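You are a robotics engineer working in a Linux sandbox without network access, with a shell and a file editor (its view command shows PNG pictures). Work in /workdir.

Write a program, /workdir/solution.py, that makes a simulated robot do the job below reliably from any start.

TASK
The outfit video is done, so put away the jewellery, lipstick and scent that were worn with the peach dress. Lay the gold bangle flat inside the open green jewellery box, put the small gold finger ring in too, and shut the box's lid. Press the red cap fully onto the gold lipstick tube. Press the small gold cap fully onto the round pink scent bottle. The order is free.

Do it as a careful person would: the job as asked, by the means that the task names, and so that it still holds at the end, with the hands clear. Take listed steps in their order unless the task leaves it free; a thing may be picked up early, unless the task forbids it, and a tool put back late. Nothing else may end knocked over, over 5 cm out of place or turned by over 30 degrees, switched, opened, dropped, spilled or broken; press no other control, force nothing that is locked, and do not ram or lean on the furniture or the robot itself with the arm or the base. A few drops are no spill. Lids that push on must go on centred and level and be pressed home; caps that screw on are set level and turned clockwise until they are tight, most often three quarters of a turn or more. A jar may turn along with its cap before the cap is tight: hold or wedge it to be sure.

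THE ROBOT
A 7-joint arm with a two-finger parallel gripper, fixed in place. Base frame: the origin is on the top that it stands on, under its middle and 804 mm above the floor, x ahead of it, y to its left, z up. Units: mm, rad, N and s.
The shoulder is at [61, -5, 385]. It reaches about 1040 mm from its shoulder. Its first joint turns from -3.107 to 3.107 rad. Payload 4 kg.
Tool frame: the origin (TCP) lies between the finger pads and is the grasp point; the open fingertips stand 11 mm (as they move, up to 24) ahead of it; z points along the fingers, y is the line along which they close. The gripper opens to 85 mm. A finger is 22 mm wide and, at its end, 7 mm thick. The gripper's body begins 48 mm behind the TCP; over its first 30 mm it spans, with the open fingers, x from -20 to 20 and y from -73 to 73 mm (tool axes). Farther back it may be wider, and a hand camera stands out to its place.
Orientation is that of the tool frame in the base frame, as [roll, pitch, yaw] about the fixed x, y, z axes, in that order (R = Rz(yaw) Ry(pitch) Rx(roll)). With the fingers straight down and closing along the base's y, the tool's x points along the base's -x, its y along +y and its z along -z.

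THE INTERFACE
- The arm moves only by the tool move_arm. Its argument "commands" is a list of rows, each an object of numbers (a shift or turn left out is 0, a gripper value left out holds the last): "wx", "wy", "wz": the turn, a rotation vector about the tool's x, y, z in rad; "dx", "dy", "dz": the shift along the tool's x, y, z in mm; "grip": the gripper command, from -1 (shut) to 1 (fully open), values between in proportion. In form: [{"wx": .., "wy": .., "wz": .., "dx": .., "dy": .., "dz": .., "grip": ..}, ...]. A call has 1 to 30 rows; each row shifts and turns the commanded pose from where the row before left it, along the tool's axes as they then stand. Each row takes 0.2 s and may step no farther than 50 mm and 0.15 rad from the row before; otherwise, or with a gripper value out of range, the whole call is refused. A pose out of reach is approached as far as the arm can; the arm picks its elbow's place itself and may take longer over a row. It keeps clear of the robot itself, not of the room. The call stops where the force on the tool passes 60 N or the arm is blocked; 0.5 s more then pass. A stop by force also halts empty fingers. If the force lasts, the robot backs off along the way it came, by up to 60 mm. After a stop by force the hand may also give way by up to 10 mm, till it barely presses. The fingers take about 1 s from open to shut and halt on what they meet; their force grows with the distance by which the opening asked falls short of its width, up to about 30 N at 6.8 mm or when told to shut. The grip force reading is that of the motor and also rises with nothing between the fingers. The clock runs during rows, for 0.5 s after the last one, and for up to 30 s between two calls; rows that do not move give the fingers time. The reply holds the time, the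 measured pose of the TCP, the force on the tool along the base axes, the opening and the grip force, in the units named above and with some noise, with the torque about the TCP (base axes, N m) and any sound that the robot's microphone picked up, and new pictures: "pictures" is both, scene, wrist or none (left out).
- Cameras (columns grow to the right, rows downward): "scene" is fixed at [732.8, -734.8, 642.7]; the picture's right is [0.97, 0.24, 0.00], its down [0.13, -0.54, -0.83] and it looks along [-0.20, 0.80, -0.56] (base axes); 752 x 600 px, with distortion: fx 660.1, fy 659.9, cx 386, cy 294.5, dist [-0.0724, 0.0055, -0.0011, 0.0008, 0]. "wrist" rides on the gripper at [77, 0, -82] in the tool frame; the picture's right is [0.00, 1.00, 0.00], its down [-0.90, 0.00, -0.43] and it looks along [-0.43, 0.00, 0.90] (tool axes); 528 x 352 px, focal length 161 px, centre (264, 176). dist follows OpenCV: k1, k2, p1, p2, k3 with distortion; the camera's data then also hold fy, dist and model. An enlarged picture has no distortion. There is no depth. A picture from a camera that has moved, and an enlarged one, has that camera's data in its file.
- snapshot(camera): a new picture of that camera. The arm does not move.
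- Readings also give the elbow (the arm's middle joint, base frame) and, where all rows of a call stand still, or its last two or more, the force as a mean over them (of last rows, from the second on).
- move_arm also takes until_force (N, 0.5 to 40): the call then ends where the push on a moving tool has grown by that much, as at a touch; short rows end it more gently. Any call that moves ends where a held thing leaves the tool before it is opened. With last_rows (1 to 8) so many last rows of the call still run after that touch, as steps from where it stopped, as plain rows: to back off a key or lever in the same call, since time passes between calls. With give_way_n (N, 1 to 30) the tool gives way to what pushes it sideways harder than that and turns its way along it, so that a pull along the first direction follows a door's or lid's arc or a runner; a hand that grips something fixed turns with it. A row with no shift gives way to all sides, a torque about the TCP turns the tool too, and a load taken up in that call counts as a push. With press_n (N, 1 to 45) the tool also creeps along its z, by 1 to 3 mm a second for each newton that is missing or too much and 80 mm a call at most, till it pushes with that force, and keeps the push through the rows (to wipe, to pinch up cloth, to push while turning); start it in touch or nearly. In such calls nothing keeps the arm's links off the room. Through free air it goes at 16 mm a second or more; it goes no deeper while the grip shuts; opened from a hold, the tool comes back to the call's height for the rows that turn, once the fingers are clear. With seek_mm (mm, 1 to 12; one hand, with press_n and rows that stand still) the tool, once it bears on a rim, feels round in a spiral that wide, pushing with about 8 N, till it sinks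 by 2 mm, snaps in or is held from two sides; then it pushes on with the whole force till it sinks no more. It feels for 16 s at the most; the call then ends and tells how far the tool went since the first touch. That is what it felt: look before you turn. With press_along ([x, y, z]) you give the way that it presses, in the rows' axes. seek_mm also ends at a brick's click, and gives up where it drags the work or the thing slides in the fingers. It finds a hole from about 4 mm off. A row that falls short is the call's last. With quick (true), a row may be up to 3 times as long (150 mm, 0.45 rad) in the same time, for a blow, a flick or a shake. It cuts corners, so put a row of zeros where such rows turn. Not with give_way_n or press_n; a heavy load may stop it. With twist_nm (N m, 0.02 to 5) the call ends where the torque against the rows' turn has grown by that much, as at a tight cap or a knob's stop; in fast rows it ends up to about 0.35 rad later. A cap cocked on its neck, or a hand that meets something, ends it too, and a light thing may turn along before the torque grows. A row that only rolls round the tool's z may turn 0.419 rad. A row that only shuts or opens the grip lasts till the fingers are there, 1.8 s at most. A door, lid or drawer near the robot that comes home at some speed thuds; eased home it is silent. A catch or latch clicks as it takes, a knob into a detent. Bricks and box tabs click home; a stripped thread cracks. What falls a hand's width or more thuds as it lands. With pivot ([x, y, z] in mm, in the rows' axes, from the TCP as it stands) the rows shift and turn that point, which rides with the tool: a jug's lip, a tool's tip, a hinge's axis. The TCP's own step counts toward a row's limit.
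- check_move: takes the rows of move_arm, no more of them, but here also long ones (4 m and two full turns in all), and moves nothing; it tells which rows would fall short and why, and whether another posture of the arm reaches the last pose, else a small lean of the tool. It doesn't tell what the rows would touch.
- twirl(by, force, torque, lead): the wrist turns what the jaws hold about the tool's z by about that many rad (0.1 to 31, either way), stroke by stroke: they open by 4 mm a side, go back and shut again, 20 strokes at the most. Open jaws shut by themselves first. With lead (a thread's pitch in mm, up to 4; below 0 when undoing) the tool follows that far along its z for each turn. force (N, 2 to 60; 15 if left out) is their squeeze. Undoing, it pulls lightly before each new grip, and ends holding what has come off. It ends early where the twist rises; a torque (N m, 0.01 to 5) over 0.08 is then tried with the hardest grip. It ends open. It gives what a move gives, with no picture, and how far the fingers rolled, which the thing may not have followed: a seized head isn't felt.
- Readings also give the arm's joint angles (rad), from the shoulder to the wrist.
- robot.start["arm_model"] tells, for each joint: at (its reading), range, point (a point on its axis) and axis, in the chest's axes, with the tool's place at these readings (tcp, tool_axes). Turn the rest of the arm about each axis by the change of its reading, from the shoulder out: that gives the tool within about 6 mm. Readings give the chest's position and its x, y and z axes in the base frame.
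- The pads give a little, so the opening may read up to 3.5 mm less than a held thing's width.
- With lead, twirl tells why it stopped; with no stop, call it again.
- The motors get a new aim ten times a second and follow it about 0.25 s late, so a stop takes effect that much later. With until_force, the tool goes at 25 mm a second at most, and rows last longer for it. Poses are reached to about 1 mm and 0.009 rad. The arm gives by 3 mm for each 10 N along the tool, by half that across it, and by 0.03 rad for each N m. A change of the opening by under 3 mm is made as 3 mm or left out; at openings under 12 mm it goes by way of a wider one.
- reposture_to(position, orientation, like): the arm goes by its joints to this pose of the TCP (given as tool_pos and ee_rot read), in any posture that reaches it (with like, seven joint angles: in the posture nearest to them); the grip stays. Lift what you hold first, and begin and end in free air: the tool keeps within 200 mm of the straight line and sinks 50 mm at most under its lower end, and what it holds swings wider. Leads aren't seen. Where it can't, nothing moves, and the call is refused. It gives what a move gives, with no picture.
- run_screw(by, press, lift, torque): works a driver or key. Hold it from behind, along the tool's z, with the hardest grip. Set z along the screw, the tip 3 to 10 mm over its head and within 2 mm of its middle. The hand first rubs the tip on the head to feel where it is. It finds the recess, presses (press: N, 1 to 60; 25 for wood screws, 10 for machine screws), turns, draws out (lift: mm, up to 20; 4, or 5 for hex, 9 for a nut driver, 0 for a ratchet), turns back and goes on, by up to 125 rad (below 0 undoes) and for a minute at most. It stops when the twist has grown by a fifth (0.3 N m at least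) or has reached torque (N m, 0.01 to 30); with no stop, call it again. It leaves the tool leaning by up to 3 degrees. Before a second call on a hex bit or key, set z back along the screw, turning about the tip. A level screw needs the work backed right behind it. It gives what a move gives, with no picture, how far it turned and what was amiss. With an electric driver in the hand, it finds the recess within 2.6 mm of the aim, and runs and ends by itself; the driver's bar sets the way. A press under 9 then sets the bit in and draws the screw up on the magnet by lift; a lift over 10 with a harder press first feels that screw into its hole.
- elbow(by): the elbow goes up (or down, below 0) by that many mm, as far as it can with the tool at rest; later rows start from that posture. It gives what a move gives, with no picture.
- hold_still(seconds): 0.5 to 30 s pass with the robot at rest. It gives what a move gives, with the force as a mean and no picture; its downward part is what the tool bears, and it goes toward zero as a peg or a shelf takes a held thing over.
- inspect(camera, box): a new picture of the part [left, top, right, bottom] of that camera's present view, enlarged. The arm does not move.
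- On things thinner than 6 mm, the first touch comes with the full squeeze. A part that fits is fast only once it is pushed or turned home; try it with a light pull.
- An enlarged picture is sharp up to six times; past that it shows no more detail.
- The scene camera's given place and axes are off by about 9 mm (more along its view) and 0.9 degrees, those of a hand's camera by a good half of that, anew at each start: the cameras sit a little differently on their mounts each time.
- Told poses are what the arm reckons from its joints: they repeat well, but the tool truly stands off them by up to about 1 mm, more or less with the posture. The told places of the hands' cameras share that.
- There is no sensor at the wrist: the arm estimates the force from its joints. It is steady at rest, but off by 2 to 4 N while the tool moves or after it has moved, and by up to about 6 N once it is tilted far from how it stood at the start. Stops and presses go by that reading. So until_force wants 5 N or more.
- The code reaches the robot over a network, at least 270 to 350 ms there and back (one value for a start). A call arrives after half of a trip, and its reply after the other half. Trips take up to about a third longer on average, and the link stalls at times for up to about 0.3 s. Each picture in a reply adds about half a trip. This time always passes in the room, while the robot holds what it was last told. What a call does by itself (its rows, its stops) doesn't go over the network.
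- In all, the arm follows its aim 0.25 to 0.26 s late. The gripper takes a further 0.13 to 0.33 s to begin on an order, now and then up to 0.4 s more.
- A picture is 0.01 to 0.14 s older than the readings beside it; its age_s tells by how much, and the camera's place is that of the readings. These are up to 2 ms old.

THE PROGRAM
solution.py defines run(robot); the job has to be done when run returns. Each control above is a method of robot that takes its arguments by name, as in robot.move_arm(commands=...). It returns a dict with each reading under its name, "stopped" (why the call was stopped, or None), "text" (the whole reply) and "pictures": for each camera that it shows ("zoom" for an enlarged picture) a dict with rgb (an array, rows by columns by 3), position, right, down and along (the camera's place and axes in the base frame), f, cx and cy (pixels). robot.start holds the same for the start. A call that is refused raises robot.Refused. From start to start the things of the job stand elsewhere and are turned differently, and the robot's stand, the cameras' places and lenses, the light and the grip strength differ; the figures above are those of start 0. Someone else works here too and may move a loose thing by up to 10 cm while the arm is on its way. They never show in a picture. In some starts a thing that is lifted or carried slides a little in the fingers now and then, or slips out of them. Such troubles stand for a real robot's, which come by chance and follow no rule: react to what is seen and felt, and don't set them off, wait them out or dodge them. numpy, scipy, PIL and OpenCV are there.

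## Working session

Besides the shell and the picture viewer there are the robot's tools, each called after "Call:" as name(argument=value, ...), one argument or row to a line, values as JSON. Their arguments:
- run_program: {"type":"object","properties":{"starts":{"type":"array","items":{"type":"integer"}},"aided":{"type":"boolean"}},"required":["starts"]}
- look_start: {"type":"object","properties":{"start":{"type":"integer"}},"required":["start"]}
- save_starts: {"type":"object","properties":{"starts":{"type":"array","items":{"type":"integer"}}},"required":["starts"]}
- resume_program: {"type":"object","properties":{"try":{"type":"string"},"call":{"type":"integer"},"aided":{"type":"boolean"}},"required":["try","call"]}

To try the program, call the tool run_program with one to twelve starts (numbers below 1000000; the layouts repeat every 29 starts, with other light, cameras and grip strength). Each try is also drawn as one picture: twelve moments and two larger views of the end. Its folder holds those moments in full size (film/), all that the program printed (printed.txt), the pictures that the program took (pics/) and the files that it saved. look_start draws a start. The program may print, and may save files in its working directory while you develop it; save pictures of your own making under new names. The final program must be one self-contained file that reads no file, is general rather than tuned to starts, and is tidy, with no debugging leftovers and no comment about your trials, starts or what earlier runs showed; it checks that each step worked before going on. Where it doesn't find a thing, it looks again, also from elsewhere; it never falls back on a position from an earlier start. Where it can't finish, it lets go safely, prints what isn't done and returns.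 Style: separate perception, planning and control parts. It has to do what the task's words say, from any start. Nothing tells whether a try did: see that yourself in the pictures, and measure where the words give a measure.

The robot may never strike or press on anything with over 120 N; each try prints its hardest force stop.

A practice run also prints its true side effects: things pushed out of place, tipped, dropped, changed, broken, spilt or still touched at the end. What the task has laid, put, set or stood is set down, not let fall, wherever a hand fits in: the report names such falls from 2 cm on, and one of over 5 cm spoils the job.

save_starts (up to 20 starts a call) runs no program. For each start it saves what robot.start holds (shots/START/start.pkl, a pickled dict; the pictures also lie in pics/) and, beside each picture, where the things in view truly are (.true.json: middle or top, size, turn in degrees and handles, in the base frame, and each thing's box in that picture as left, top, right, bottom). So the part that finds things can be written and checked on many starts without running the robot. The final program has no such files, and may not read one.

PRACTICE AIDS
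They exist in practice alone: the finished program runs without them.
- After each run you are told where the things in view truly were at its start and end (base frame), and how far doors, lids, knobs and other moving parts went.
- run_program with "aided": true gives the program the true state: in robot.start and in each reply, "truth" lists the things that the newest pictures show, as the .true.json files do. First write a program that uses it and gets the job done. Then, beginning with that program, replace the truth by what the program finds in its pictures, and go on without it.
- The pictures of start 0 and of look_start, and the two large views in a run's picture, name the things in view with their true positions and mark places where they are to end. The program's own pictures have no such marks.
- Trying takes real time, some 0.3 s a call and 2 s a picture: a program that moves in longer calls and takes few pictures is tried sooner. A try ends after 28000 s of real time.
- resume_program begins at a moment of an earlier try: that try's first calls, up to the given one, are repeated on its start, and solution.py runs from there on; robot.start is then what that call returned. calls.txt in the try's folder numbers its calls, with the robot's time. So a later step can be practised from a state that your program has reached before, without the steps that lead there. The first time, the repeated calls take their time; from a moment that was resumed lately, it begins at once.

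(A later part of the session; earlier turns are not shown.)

View /workdir/dev/t.jpg

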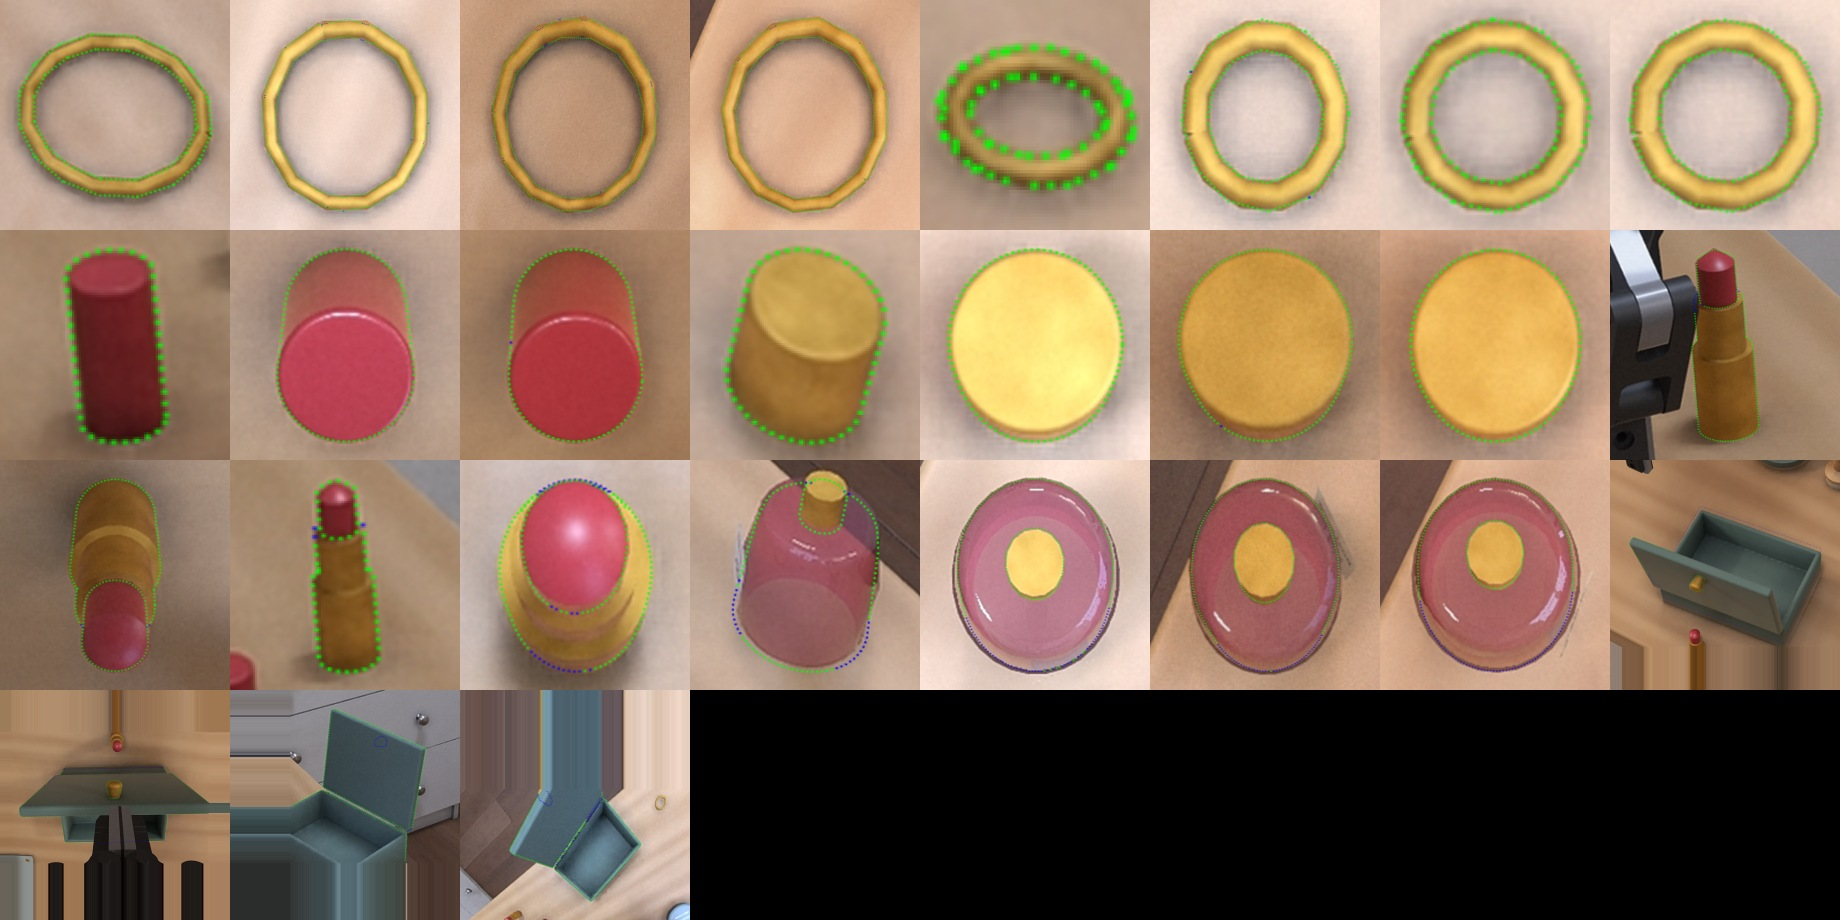

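```bash
cd /workdir && ls -la . src dev runs && cat src/a_head.py src/b_shapes.py
```

```text
.:
total 44
drwxr-xr-x  8 agent agent 4096 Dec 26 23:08 .
drwxr-xr-x 22 root  root  4096 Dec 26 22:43 ..
drwxr-xr-x  2 agent agent 4096 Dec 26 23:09 dev
drwxr-xr-x  2 agent agent 4096 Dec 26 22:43 pics
drwxr-xr-x 19 agent agent 4096 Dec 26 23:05 runs
drwxr-xr-x 31 agent agent 4096 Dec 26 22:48 shots
-rw-r--r--  1 agent agent 7860 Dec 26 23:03 solution.py
drwxr-xr-x  2 agent agent 4096 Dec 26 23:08 src
drwxr-xr-x  3 agent agent 4096 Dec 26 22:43 start0

dev:
total 3252
drwxr-xr-x 2 agent agent   4096 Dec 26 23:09 .
drwxr-xr-x 8 agent agent   4096 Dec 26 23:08 ..
-rw-r--r-- 1 agent agent   3239 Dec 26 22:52 base.py
-rw-r--r-- 1 agent agent    984 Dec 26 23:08 cal1.py
-rw-r--r-- 1 agent agent    712 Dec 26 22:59 crops.py
-rw-r--r-- 1 agent agent    755 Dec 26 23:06 data.py
-rw-r--r-- 1 agent agent   3729 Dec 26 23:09 dims.py
-rw-r--r-- 1 agent agent   1969 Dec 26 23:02 geo.py
-rw-r--r-- 1 agent agent    992 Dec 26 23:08 lib.py
-rw-r--r-- 1 agent agent 541372 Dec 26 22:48 m0.jpg
-rw-r--r-- 1 agent agent 530727 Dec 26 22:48 m1.jpg
-rw-r--r-- 1 agent agent 679083 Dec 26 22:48 m2.jpg
-rw-r--r-- 1 agent agent 591970 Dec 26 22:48 m3.jpg
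-rw-r--r-- 1 agent agent 445917 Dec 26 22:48 m4.jpg
-rw-r--r-- 1 agent agent    480 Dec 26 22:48 mont.py
-rw-r--r-- 1 agent agent    508 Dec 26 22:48 mont2.py
-rw-r--r-- 1 agent agent   1082 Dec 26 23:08 mounts.pkl
-rw-r--r-- 1 agent agent    748 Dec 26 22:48 summ.py
-rw-r--r-- 1 agent agent 295476 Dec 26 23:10 t.jpg
-rw-r--r-- 1 agent agent 167996 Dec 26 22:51 t2.jpg
-rw-r--r-- 1 agent agent    824 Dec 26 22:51 tile.py
-rw-r--r-- 1 agent agent    649 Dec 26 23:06 v1.py

runs:
total 76
drwxr-xr-x 19 agent agent 4096 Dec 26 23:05 .
drwxr-xr-x  8 agent agent 4096 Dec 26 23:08 ..
drwxr-xr-x  4 agent agent 4096 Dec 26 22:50 003_start0
drwxr-xr-x  4 agent agent 4096 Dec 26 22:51 004_start0
drwxr-xr-x  4 agent agent 4096 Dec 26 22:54 005_start0
drwxr-xr-x  4 agent agent 4096 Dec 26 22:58 006_start7
drwxr-xr-x  4 agent agent 4096 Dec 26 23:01 007_start3
drwxr-xr-x  4 agent agent 4096 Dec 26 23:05 008_start0
drwxr-xr-x  4 agent agent 4096 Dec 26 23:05 008_start1
drwxr-xr-x  4 agent agent 4096 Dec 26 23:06 008_start12
drwxr-xr-x  4 agent agent 4096 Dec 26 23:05 008_start15
drwxr-xr-x  4 agent agent 4096 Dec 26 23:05 008_start2
drwxr-xr-x  4 agent agent 4096 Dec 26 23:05 008_start20
drwxr-xr-x  4 agent agent 4096 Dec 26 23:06 008_start22
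drwxr-xr-x  4 agent agent 4096 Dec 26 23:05 008_start27
drwxr-xr-x  4 agent agent 4096 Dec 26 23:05 008_start4
drwxr-xr-x  4 agent agent 4096 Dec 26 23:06 008_start7
drwxr-xr-x  4 agent agent 4096 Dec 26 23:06 008_start8
drwxr-xr-x  4 agent agent 4096 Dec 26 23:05 008_start9

src:
total 36
drwxr-xr-x 2 agent agent  4096 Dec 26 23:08 .
drwxr-xr-x 8 agent agent  4096 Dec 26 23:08 ..
-rw-r--r-- 1 agent agent   641 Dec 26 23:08 a_head.py
-rw-r--r-- 1 agent agent  5002 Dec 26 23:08 b_shapes.py
-rw-r--r-- 1 agent agent 13826 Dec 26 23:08 c_vision.py
"""Put the bangle and the ring into the jewellery box, shut it, and cap the lipstick and the scent.

Parts: shapes and geometry, perception, planning, control, and the job that ties them together.
Units are mm, rad and N; places are in the base frame unless a name says otherwise.
"""
import itertools
from dataclasses import dataclass, replace
from functools import cached_property, lru_cache

import cv2
import numpy as np
from scipy.optimize import least_squares
from scipy.spatial.transform import Rotation

UP = np.array([0.0, 0.0, 1.0])


class Setback(Exception):
    """A step did not work out; the job looks again and retries."""


# ======================================================================================
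# Geometry and the shapes of the things
# ======================================================================================

def turn(vector):
    return Rotation.from_rotvec(vector).as_matrix()


def angle_between(a, b):
    """The size of the turn from one orientation to another."""
    return Rotation.from_matrix(a.T @ b).magnitude()


def wrap(angle):
    return (angle + np.pi) % (2 * np.pi) - np.pi


def bearing(angle):
    return np.array([np.cos(angle), np.sin(angle), 0.0])


def flat_distance(a, b):
    return float(np.hypot(a[0] - b[0], a[1] - b[1]))


@dataclass(frozen=True)
class Pose:
    """A place and an orientation, whose columns are the axes."""
    p: np.ndarray
    R: np.ndarray

    def apply(self, points):
        return np.asarray(points) @ self.R.T + self.p

    def local(self, points):
        return (np.asarray(points) - self.p) @ self.R

    def shifted(self, by):
        return Pose(self.p + by, self.R)

    def inverse(self):
        return Pose(-self.R.T @ self.p, self.R.T)

    def __matmul__(self, other):
        return Pose(self.apply(other.p), self.R @ other.R)


def lathe(*profile):
    """Points of a round solid about z, from its (radius, height) pairs."""
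    circle = np.array([bearing(a) for a in np.linspace(0, 2 * np.pi, 40, endpoint=False)])
    return np.vstack([circle * radius + UP * height for radius, height in profile])


def block(low, high, bevel=0.0):
    """Corner points of a block with bevelled edges."""
    corners = np.array(list(itertools.product(*zip(low, high))), float)
    inward = np.sign(corners.mean(0) - corners) * bevel
    return np.vstack([corners + inward * (1 - axis) for axis in np.eye(3)])


def hoop(radius, wire, pieces=16):
    """Convex pieces of a hoop that lies on z = 0."""
    around = np.linspace(0, 2 * np.pi, 12, endpoint=False)
    cuts = [np.outer(radius + wire * np.cos(around), bearing(a)) + np.outer(wire + wire * np.sin(around), UP)
            for a in np.linspace(0, 2 * np.pi, pieces + 1)]
    return [np.vstack(pair) for pair in zip(cuts, cuts[1:])]


BOX_HALF = np.array([55.0, 80.0])
BOX_INNER_HALF = np.array([46.0, 70.0])
BOX_HEIGHT = 50.0
BOX_FLOOR = 6.0
HINGE = np.array([55.0, 0.0, 51.0])
LID_THICKNESS = 7.0
LID_OPEN = np.radians(100)
KNOB = np.array([-35.0, 0.0, HINGE[2] + LID_THICKNESS])
KNOB_HEIGHT = 17.0
KNOB_RADIUS = 7.0

BANGLE, RING, BOX = "bangle", "ring", "jewellery box"
LIPSTICK, RED_CAP, BOTTLE, GOLD_CAP = "lipstick", "red cap", "scent bottle", "gold cap"

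# Each thing as convex, coloured parts; its origin is the middle of its foot.
SHAPES = {
    BOX: [("green", block([*-BOX_HALF, 0], [*BOX_HALF, BOX_HEIGHT], 1.5)),
          ("green", block([*-BOX_HALF, HINGE[2]], [*BOX_HALF, KNOB[2]], 1.5)),
          ("gold", lathe((5, 0), (KNOB_RADIUS, KNOB_HEIGHT - 3), (5, KNOB_HEIGHT)) + KNOB)],
    BOTTLE: [("pink", lathe((20, 4), (22, 10), (21, 44), (16, 55))),
             ("gold", lathe((7.7, 57), (7.7, 69)))],
    LIPSTICK: [("gold", lathe((9.5, 0), (9.5, 29))),
               ("gold", lathe((7.8, 29), (7.8, 47))),
               ("red", lathe((5.7, 47), (5.7, 58), (0.5, 63)))],
    RED_CAP: [("red", lathe((9.5, 0), (9.5, 39.5), (9.0, 40)))],
    BANGLE: [("gold", piece) for piece in hoop(34.0, 3.2)],
    GOLD_CAP: [("gold", lathe((10.5, 0), (10.5, 21.5), (10.0, 22)))],
    RING: [("gold", piece) for piece in hoop(10.2, 2.0, 12)],
}


@dataclass(frozen=True)
class Thing:
    """A thing of the job at a pose. `lid` is the opening angle of the box."""
    name: str
    pose: Pose
    lid: float = LID_OPEN

    @property
    def height(self):
        return max(points[:, 2].max() for _, points in SHAPES[self.name])

    @property
    def radius(self):
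        return max(np.hypot(points[:, 0], points[:, 1]).max() for _, points in SHAPES[self.name])

    @property
    def axis(self):
        return self.pose.R[:, 2]

    @property
    def middle(self):
        return self.pose.apply(UP * self.height / 2)

    @property
    def lid_pose(self):
        """Takes points of the shut lid to where they are now."""
        swing = turn([0, self.lid, 0])
        return self.pose @ Pose(HINGE - swing @ HINGE, swing)

    def parts(self):
        frames = [self.pose] * len(SHAPES[self.name])
        if self.name == BOX:
            frames[1:] = [self.lid_pose] * 2
        return [(colour, frame.apply(points)) for frame, (colour, points) in zip(frames, SHAPES[self.name])]

    def points(self):
        return np.vstack([points for _, points in self.parts()])

    def nudged(self, by):
        """The thing shifted by[:3], turned about its middle by[3:6], and its lid swung by[6]."""
        swing = turn(by[3:6])
        pose = Pose(self.middle + by[:3] + swing @ (self.pose.p - self.middle), swing @ self.pose.R)
        return Thing(self.name, pose, self.lid + by[6])

    def shifted(self, by):
        return replace(self, pose=self.pose.shifted(by))
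```

```bash
cd /workdir && cat src/c_vision.py && cat dev/lib.py dev/data.py dev/base.py dev/tile.py
```

```text
# ======================================================================================
# Perception
# ======================================================================================

# How far a colour's tint has to drop across an outline for that to count as an edge.
EDGE_CONTRAST = {"gold": 0.13, "red": 0.2, "pink": 0.2, "green": 0.12}


class View:
    """A picture without distortion, and the camera that took it."""

    def __init__(self, rgb, pose, f, centre):
        self.rgb, self.pose, self.f, self.centre = rgb, pose, f, np.asarray(centre, float)

    @classmethod
    def of(cls, picture):
        rgb, f, cx, cy = picture["rgb"], picture["f"], picture["cx"], picture["cy"]
        if "dist" in picture:
            lens = np.array([[f, 0, cx], [0, picture.get("fy", f), cy], [0, 0, 1]])
            ideal = np.array([[f, 0, cx], [0, f, cy], [0, 0, 1]])
            rgb = cv2.undistort(rgb, lens, np.asarray(picture["dist"], float), None, ideal)
        axes = Rotation.from_matrix(np.column_stack([picture["right"], picture["down"], picture["along"]]))
        return cls(rgb, Pose(np.asarray(picture["position"], float), axes.as_matrix()), f, (cx - 0.5, cy - 0.5))

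    @property
    def size(self):
        return np.array(self.rgb.shape[1::-1])

    def project(self, points, pose=None):
        local = (pose or self.pose).local(points)
        return self.centre + self.f * local[..., :2] / np.maximum(local[..., 2:], 1e-3)

    def depth(self, point):
        return self.pose.local(point)[2]

    def contains(self, pixels, margin=0):
        return np.all((pixels >= margin) & (pixels <= self.size - 1 - margin), axis=-1)

    def at_height(self, pixel, z):
        """Where the ray of a pixel comes down to a height; None if it does not."""
        ray = self.pose.R @ np.append((np.asarray(pixel) - self.centre) / self.f, 1)
        if ray[2] > -0.1 or z > self.pose.p[2]:
            return None
        return self.pose.p + ray * (z - self.pose.p[2]) / ray[2]

    @cached_property
    def tints(self):
        """For each colour a map that grows with likeness to it, whatever the brightness."""
        light = np.log(cv2.GaussianBlur(self.rgb.astype(np.float32), (0, 0), 0.7) + 12)
        warm, yellow = light[..., 0] - light[..., 1], light[..., 1] - light[..., 2]
        return {"gold": yellow, "red": warm, "pink": warm - yellow, "green": -warm}

    @cached_property
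    def colours(self):
        """For each colour a map from 0 to 1 of how surely a pixel has it."""
        def ramp(values, low, high):
            return np.clip((values - low) / (high - low), 0, 1)

        def around(values):
            small = cv2.resize(values, None, fx=1 / 8, fy=1 / 8, interpolation=cv2.INTER_AREA)
            small = cv2.medianBlur(np.clip(small * 100 + 100, 0, 255).astype(np.uint8), 25)
            return (cv2.resize(small, tuple(self.size)).astype(np.float32) - 100) / 100

        warm, yellow, pink = self.tints["red"], self.tints["gold"], self.tints["pink"]
        return {"gold": ramp(yellow - around(yellow), 0.08, 0.26) * ramp(yellow, 0.25, 0.45) * ramp(-pink, -0.05, 0.15),
                "red": ramp(warm, 0.55, 0.8) * ramp(pink, 0.3, 0.6),
                "pink": ramp(pink, 0.25, 0.45) * ramp(-yellow, -0.2, -0.05) * ramp(warm, 0.2, 0.35),
                "green": ramp(-warm, -0.04, 0.08)}


def paint(view, thing, corner, size):
    """Masks, by colour, of the visible parts of a thing in a window of the view."""
    parts = sorted(thing.parts(), key=lambda part: -np.linalg.norm(part[1].mean(0) - view.pose.p))
    masks = {colour: np.zeros(size[::-1], np.uint8) for colour, _ in parts}
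    for colour, points in parts:
        hull = cv2.convexHull(np.round((view.project(points) - corner) * 16).astype(np.int32))
        for name, mask in masks.items():
            cv2.fillConvexPoly(mask, hull, 255 * (name == colour), cv2.LINE_8, 4)
    return {colour: mask > 0 for colour, mask in masks.items()}


def stencil(view, thing):
    """Weights, by colour, that sum a colour inside a thing's outline less that around it; and their corner."""
    pixels = view.project(thing.points())
    extent = np.ptp(pixels, axis=0)
    if extent.max() < 6 or extent.max() > view.size.max():
        return None, None
    rim = int(np.clip(0.12 * extent.min(), 2, 12))
    corner = np.floor(pixels.min(0)).astype(int) - rim - 1
    masks = paint(view, thing, corner, tuple(np.ceil(extent).astype(int) + 2 * rim + 3))
    whole = np.any(list(masks.values()), axis=0)
    near = cv2.distanceTransform((~whole).astype(np.uint8), cv2.DIST_L2, 3)
    band = (near > 1) & (near <= rim + 1)
    shares = {colour: np.sqrt(mask.sum()) for colour, mask in masks.items() if mask.any()}
    weights = {colour: (masks[colour] / masks[colour].sum() - band / band.sum()) * share / sum(shares.values())
               for colour, share in shares.items()}
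    return {colour: weight.astype(np.float32) for colour, weight in weights.items()}, corner


def window(image, corner, size):
    """A part of an image, with zeros where it lies outside."""
    shift = np.float32([[1, 0, -corner[0]], [0, 1, -corner[1]]])
    return cv2.warpAffine(image, shift, (int(size[0]), int(size[1])), flags=cv2.INTER_NEAREST)


def match(view, colours, thing, reach):
    """Slide a thing level by up to `reach` pixels to where it fits the colours best: (score, thing)."""
    weights, corner = stencil(view, thing)
    if weights is None:
        return 0.0, thing
    size = np.array(next(iter(weights.values())).shape[::-1]) + 2 * reach
    scores = sum(cv2.matchTemplate(window(colours[colour], corner - reach, size), weight, cv2.TM_CCORR)
                 for colour, weight in weights.items())
    _, score, _, best = cv2.minMaxLoc(scores)
    middle = view.at_height(view.project(thing.middle) + best - reach, thing.middle[2])
    return (0.0, thing) if middle is None else (score, thing.shifted(middle - thing.middle))


def detect(view, colours, guesses, allowed, keep=3):
    """The best places, as (score, thing), for a thing that stands in one of the guessed attitudes."""
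    cell = 32
    main = colours[SHAPES[guesses[0].name][0][0]]
    mass = cv2.boxFilter(main, -1, (2 * cell, 2 * cell), normalize=False)
    found = []
    for pixel in itertools.product(*(range(cell, side + cell, 2 * cell) for side in view.size)):
        pixel = np.minimum(pixel, view.size - 1)
        if mass[pixel[1], pixel[0]] < 10:
            continue
        for guess in guesses:
            middle = view.at_height(pixel, guess.middle[2])
            if middle is not None and allowed(middle, 2 * cell * view.depth(middle) / view.f):
                score, thing = match(view, colours, guess.shifted(middle - guess.middle), cell + 4)
                if score > 0.15:
                    found.append((score, thing))
    found = [match(view, colours, thing, 8) for _, thing in sorted(found, key=lambda hit: -hit[0])[:8 * keep]]
    best = []
    for score, thing in sorted(found, key=lambda hit: -hit[0]):
        if allowed(thing.middle, 0) and all(flat_distance(thing.middle, other.middle) > thing.radius for _, other in best):
            best.append((score, thing))
    return best[:keep]


@dataclass
class Outline:
    """Points on the predicted outline of a thing, and the edges that the picture shows near them."""
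    ends: np.ndarray      # pairs of indices into the thing's points
    along: np.ndarray     # how far each outline point lies from the first to the second
    normals: np.ndarray
    edges: np.ndarray
    seen: np.ndarray      # whether an edge was found

    def misfit(self, pixels):
        points = pixels[self.ends[:, 0]] * (1 - self.along[:, None]) + pixels[self.ends[:, 1]] * self.along[:, None]
        return np.sum((points - self.edges) * self.normals, axis=1)


def find_edges(tint, points, normals, reach, contrast):
    """Along each normal, where the tint drops most clearly near the point: (offsets, found)."""
    offsets = np.arange(-reach - 3, reach + 3.01, 0.5)
    grid = (points[:, None] + offsets[None, :, None] * normals[:, None]).astype(np.float32)
    profile = cv2.remap(tint, grid[..., 0], grid[..., 1], cv2.INTER_LINEAR, borderMode=cv2.BORDER_REPLICATE)
    drop = profile[:, :-10] - profile[:, 10:]
    slope = profile[:, 3:-7] - profile[:, 7:-3]
    offsets = offsets[5:-5]
    merit = np.minimum(slope, 2 * contrast) + 0.3 * slope
    merit *= (1 - 0.5 * (offsets / (reach + 1)) ** 2) * (drop > contrast)
    peaks = (slope[:, 1:-1] >= slope[:, :-2]) & (slope[:, 1:-1] > slope[:, 2:])
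    merit = merit[:, 1:-1] * peaks
    rows, best = np.arange(len(points)), merit.argmax(1) + 1
    before, at, after = (slope[rows, best + k] for k in (-1, 0, 1))
    shift = (before - after) / np.minimum(before - 2 * at + after, -1e-6) / 2
    return offsets[best] + 0.5 * np.clip(shift, -1, 1), merit.max(1) > 0.4 * contrast


def trace(view, camera, thing, reach, colours, screens):
    """The Outline of a thing's parts of the given colours, left out where the `screens` hide it."""
    parts = thing.parts()
    starts = np.cumsum([0] + [len(points) for _, points in parts])
    parts += [(None, points) for screen in screens for _, points in screen.parts()
              if camera.local(points)[:, 2].min() > 5]
    pixels = [view.project(points, camera) for _, points in parts]
    ranges = [np.linalg.norm(points.mean(0) - camera.p) for _, points in parts]
    hulls = [cv2.convexHull(p.astype(np.float32), returnPoints=False)[:, 0] for p in pixels]
    sides = []
    for p, hull in zip(pixels, hulls):
        step = p[np.roll(hull, -1)] - p[hull]
        length = np.maximum(np.linalg.norm(step, axis=1), 1e-9)
        sides.append((p[hull], step, length, step[:, ::-1] * [1, -1] / length[:, None]))
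    pieces = []
    for k, (colour, _) in enumerate(parts):
        if colour not in colours:
            continue
        first, step, length, normal = sides[k]
        total = np.append(0, np.cumsum(length))
        marks = np.arange(1.0, total[-1], max(2.5, total[-1] / 300))
        side = np.searchsorted(total, marks) - 1
        along = (marks - total[side]) / length[side]
        points = first[side] + step[side] * along[:, None]
        shown = view.contains(points, 3)
        for j, (other, _) in enumerate(parts):
            if j != k and (other == colour or ranges[j] < ranges[k]):
                beyond = points + 1.5 * normal[side]
                shown &= np.max(beyond @ sides[j][3].T - np.sum(sides[j][0] * sides[j][3], axis=1), axis=1) > 0.3
        if shown.any():
            side, along, points = side[shown], along[shown], points[shown]
            offsets, seen = find_edges(view.tints[colour], points, normal[side], reach, EDGE_CONTRAST[colour])
            ends = np.column_stack([hulls[k][side], np.roll(hulls[k], -1)[side]]) + starts[k]
            pieces.append((ends, along, normal[side], points + offsets[:, None] * normal[side], seen))
    return Outline(*map(np.concatenate, zip(*pieces))) if pieces else None


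@dataclass
class Fit:
    thing: Thing
    mount: np.ndarray     # correction of the camera's place and axes, in its own frame
    support: list         # for each view, the share of the outline that lies on an edge


def remounted(camera, mount):
    return camera @ Pose(mount[:3], turn(mount[3:]))


def fit(views, thing, freedom, slack, colours=tuple(EDGE_CONTRAST), screens=(), mount_freedom=(0,) * 6, within=0.6):
    """Move a thing until its outline lies on the edges of the views.

    `freedom` is how far it may be off in each value of Thing.nudged (0 holds that value), `slack` how far
    its outline may be off at first, and `mount_freedom` how far the camera's mount may be off.
    """
    spread = np.array([*freedom, *mount_freedom], float)
    free = spread > 0
    scales = [view.f / max(view.depth(thing.middle), 20) for view in views]

    def unpack(values):
        full = np.zeros(len(spread))
        full[free] = values * spread[free]
        return thing.nudged(full[:7]), full[7:]

    def misfits(values, outlines):
        moved, mount = unpack(values)
        points = moved.points()
        return [outline.misfit(view.project(points, remounted(view.pose, mount))) if outline else np.zeros(0)
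                for view, outline in zip(views, outlines)]

    values = np.zeros(free.sum())
    for reach in np.geomspace(max(slack, 0.5), 0.4, 6).tolist() + [0.4]:
        moved, mount = unpack(values)
        reaches = [max(2.5, reach * scale) for scale in scales]
        outlines = [trace(view, remounted(view.pose, mount), moved, pixels, colours, screens)
                    for view, pixels in zip(views, reaches)]
        if not any(outline and outline.seen.any() for outline in outlines):
            return Fit(thing, np.zeros(6), [0.0] * len(views))
        seen = np.concatenate([outline.seen for outline in outlines if outline])
        widths = np.concatenate([np.full(len(outline.seen), pixels / 3)
                                 for outline, pixels in zip(outlines, reaches) if outline])[seen]
        for _ in range(3):
            errors = np.concatenate(misfits(values, outlines))[seen] / widths
            slopes = np.column_stack([(np.concatenate(misfits(values + 1e-3 * unit, outlines))[seen] / widths - errors)
                                      / 1e-3 for unit in np.eye(len(values))])
            weights = 0.2 / (1 + errors ** 2)
            normal = slopes.T @ (slopes * weights[:, None]) + np.eye(len(values))
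            values = values - np.linalg.solve(normal, slopes.T @ (weights * errors) + values)
    support = [float(np.mean(outline.seen & (np.abs(errors) < max(1.5, within * scale)))) if outline else 0.0
               for outline, errors, scale in zip(outlines, misfits(values, outlines), scales)]
    return Fit(*unpack(values), support)


import sys,glob; sys.path.insert(0,'/workdir/dev')
exec(''.join(open(f).read() for f in sorted(glob.glob('/workdir/src/[a-z]_*.py'))))
from data import *
TN={BANGLE:'bangle',RING:'ring',BOX:'jewellery box',LIPSTICK:'red lipstick',RED_CAP:'red lipstick cap',BOTTLE:'rose scent bottle',GOLD_CAP:'rose scent cap'}
def true_thing(T,n,z0):
    t=T[TN[n]]; return Thing(n,Pose(np.array([*t['centre'][:2],z0],float),turn([0,0,np.radians(t['yaw']) if n==BOX else 0])))
def overlay(view,things,cam=None,zoom=1):
    im=cv2.resize(view.rgb,None,fx=zoom,fy=zoom,interpolation=cv2.INTER_CUBIC)
    for t in things:
        o=trace(view,cam or view.pose,t,2.5,tuple(EDGE_CONTRAST),())
        if not o: continue
        px=view.project(t.points(),cam); pts=px[o.ends[:,0]]*(1-o.along[:,None])+px[o.ends[:,1]]*o.along[:,None]
        for p,s in zip(pts,o.seen): cv2.circle(im,tuple(np.round(((p+.5)*zoom-.5)*16).astype(int)),8,(0,255,0) if s else (0,0,255),-1,cv2.LINE_AA,4)
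    return im[:,:,::-1].copy()
import pickle, json, numpy as np, cv2
def load(s): return pickle.load(open(f'/workdir/shots/{s}/start.pkl','rb'))
def truth(s):
    out={}
    for c in ['scene','wrist']:
        for t in json.load(open(f'/workdir/shots/{s}/pics/000_{c}.true.json'))['things']:
            if 'centre' in t: out.setdefault(t['name'],t)
    return out
def loadpic(path):
    d=json.load(open(path[:-4]+'.json'))
    d={k:(np.array(v) if isinstance(v,list) else v) for k,v in d.items()}
    d['rgb']=cv2.imread(path)[:,:,::-1].copy()
    return d
import glob
def dataset(s):
    d=pickle.load(open(glob.glob(f'/workdir/runs/008_start{s}/data.pkl')[0],'rb'))
    for x in d['D']: x['pic']['rgb']=cv2.imdecode(x['pic']['rgb'],1)
    return d
SS=[0,1,2,4,7,8,9,12,15,20,22,27]
import numpy as np, cv2, pickle
from scipy.spatial.transform import Rotation as Rot
def pose(r):
    return np.array(r['tool_pos'],float), Rot.from_euler('xyz',r['ee_rot']).as_matrix()
def orient(head,tilt):
    # head: direction of tool x when upright; tilt leans the fingers toward head
    c,s=np.cos(head),np.sin(head)
    h=np.array([c,s,0.]);dn=np.array([0,0,-1.])
    z=np.cos(tilt)*dn+np.sin(tilt)*h
    x=np.cos(tilt)*h-np.sin(tilt)*dn
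    return np.column_stack([x,np.cross(z,x),z])
class A:
    def __init__(s,robot):
        s.r=robot; s.last=robot.start; s.p,s.R=pose(s.last); s.log=[]
    def rows(s,p,R,step=45,rstep=0.14,grip=None,p0=None,R0=None):
        p0=s.p if p0 is None else p0; R0=s.R if R0 is None else R0
        rv=Rot.from_matrix(R0.T@R).as_rotvec()
        n=max(1,int(np.ceil(max(np.linalg.norm(p-p0)/step,np.linalg.norm(rv)/rstep))))
        out=[];Rc=R0
        for i in range(n):
            d=Rc.T@(p-p0)/n; w=rv/n
            row=dict(dx=d[0],dy=d[1],dz=d[2],wx=w[0],wy=w[1],wz=w[2])
            if grip is not None: row['grip']=grip
            out.append({k:float(v) for k,v in row.items()})
            Rc=Rc@Rot.from_rotvec(w).as_matrix()
        return out
    def go(s,p,R=None,step=45,rstep=0.14,grip=None,**kw):
        p=np.array(p,float); R=s.R if R is None else R
        rows=s.rows(p,R,step,rstep,grip)
        for i in range(0,len(rows),30):
            s.last=s.r.move_arm(commands=rows[i:i+30],**kw)
            if s.last['stopped']: break
        mp,mR=pose(s.last)
        print('go',p.round(1),'err',(mp-p).round(2),Rot.from_matrix(R.T@mR).as_rotvec().round(4),s.last['stopped'],'F',s.last['ft_force'],'w',s.last['grip_width'],'t',s.last['time'],'q',np.round(s.last['joint angles'],2))
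        if s.last['stopped'] or np.linalg.norm(mp-p)>5: s.p,s.R=mp,mR; print(s.last['text'])
        else: s.p,s.R=p,R
        return s.last
    def grip(s,w):
        s.last=s.r.move_arm(commands=[dict(grip=float(np.clip(w/42.5-1,-1,1)))])
        print('grip',w,s.last['grip_width'],s.last['grasp_force'],s.last['time'])
        return s.last
def proj(c,P):
    d=np.atleast_2d(P)-c['position']
    x=d@c['right']/(d@c['along']); y=d@c['down']/(d@c['along'])
    if 'dist' in c:
        k1,k2,p1,p2,k3=c['dist']; r2=x*x+y*y; k=1+k1*r2+k2*r2*r2+k3*r2**3
        x,y=x*k+2*p1*x*y+p2*(r2+2*x*x),y*k+p1*(r2+2*y*y)+2*p2*x*y
    return np.column_stack([c['cx']+c['f']*x,c['cy']+c.get('fy',c['f'])*y])
def zoom(robot,name,cam,P,half):
    u,v=proj(cam,P)[0]
    H,W=cam['rgb'].shape[:2]
    hw=half*W/H
    u=np.clip(u,hw,W-hw); v=np.clip(v,half,H-half)
    r=robot.inspect(camera=name,box=[int(u-hw),int(v-half),int(u+hw),int(v+half)])
    return r
def fine(a,p,R=None,n=3,**kw):
    p=np.array(p,float); R=a.R if R is None else R
    a.go(p,R,**kw)
    for i in range(n):
        mp,mR=pose(a.last)
        e=p-mp; er=R@mR.T
        if np.linalg.norm(e)<0.25 and Rot.from_matrix(er).magnitude()<0.004: break
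        a.go(a.p+e,er@a.R)
    print('  fine err',(pose(a.last)[0]-p).round(2))
def truth(r,n):
    for t in r.get('truth',[]):
        if t['name']==n and 'centre' in t: return t
def brief(r): print(' | '.join(l for l in r['text'].split('\n') if not l.startswith(('chest','elbow','joint'))))
import sys,cv2,numpy as np
def tile(files,out,cols=3,w=None):
    ims=[cv2.imread(f) if isinstance(f,str) else f for f in files]
    w=w or max(i.shape[1] for i in ims)
    ims=[cv2.resize(i,(w,int(i.shape[0]*w/i.shape[1])),interpolation=cv2.INTER_AREA if w<i.shape[1] else cv2.INTER_CUBIC) for i in ims]
    for i,f in zip(ims,files):
        if isinstance(f,str): cv2.putText(i,f.split('/')[-1][:-4],(3,14),0,.5,(0,255,255),1)
    rows=[]
    for k in range(0,len(ims),cols):
        r=ims[k:k+cols]; h=max(i.shape[0] for i in r)
        r=[np.pad(i,((0,h-i.shape[0]),(0,0),(0,0))) for i in r]
        r+= [np.zeros_like(r[0])]*(cols-len(r))
        rows.append(np.hstack(r))
    cv2.imwrite(out,np.vstack(rows),[1,93])
if __name__=='__main__':
    tile(sys.argv[4:],sys.argv[1],int(sys.argv[2]),int(sys.argv[3]) or None)
```

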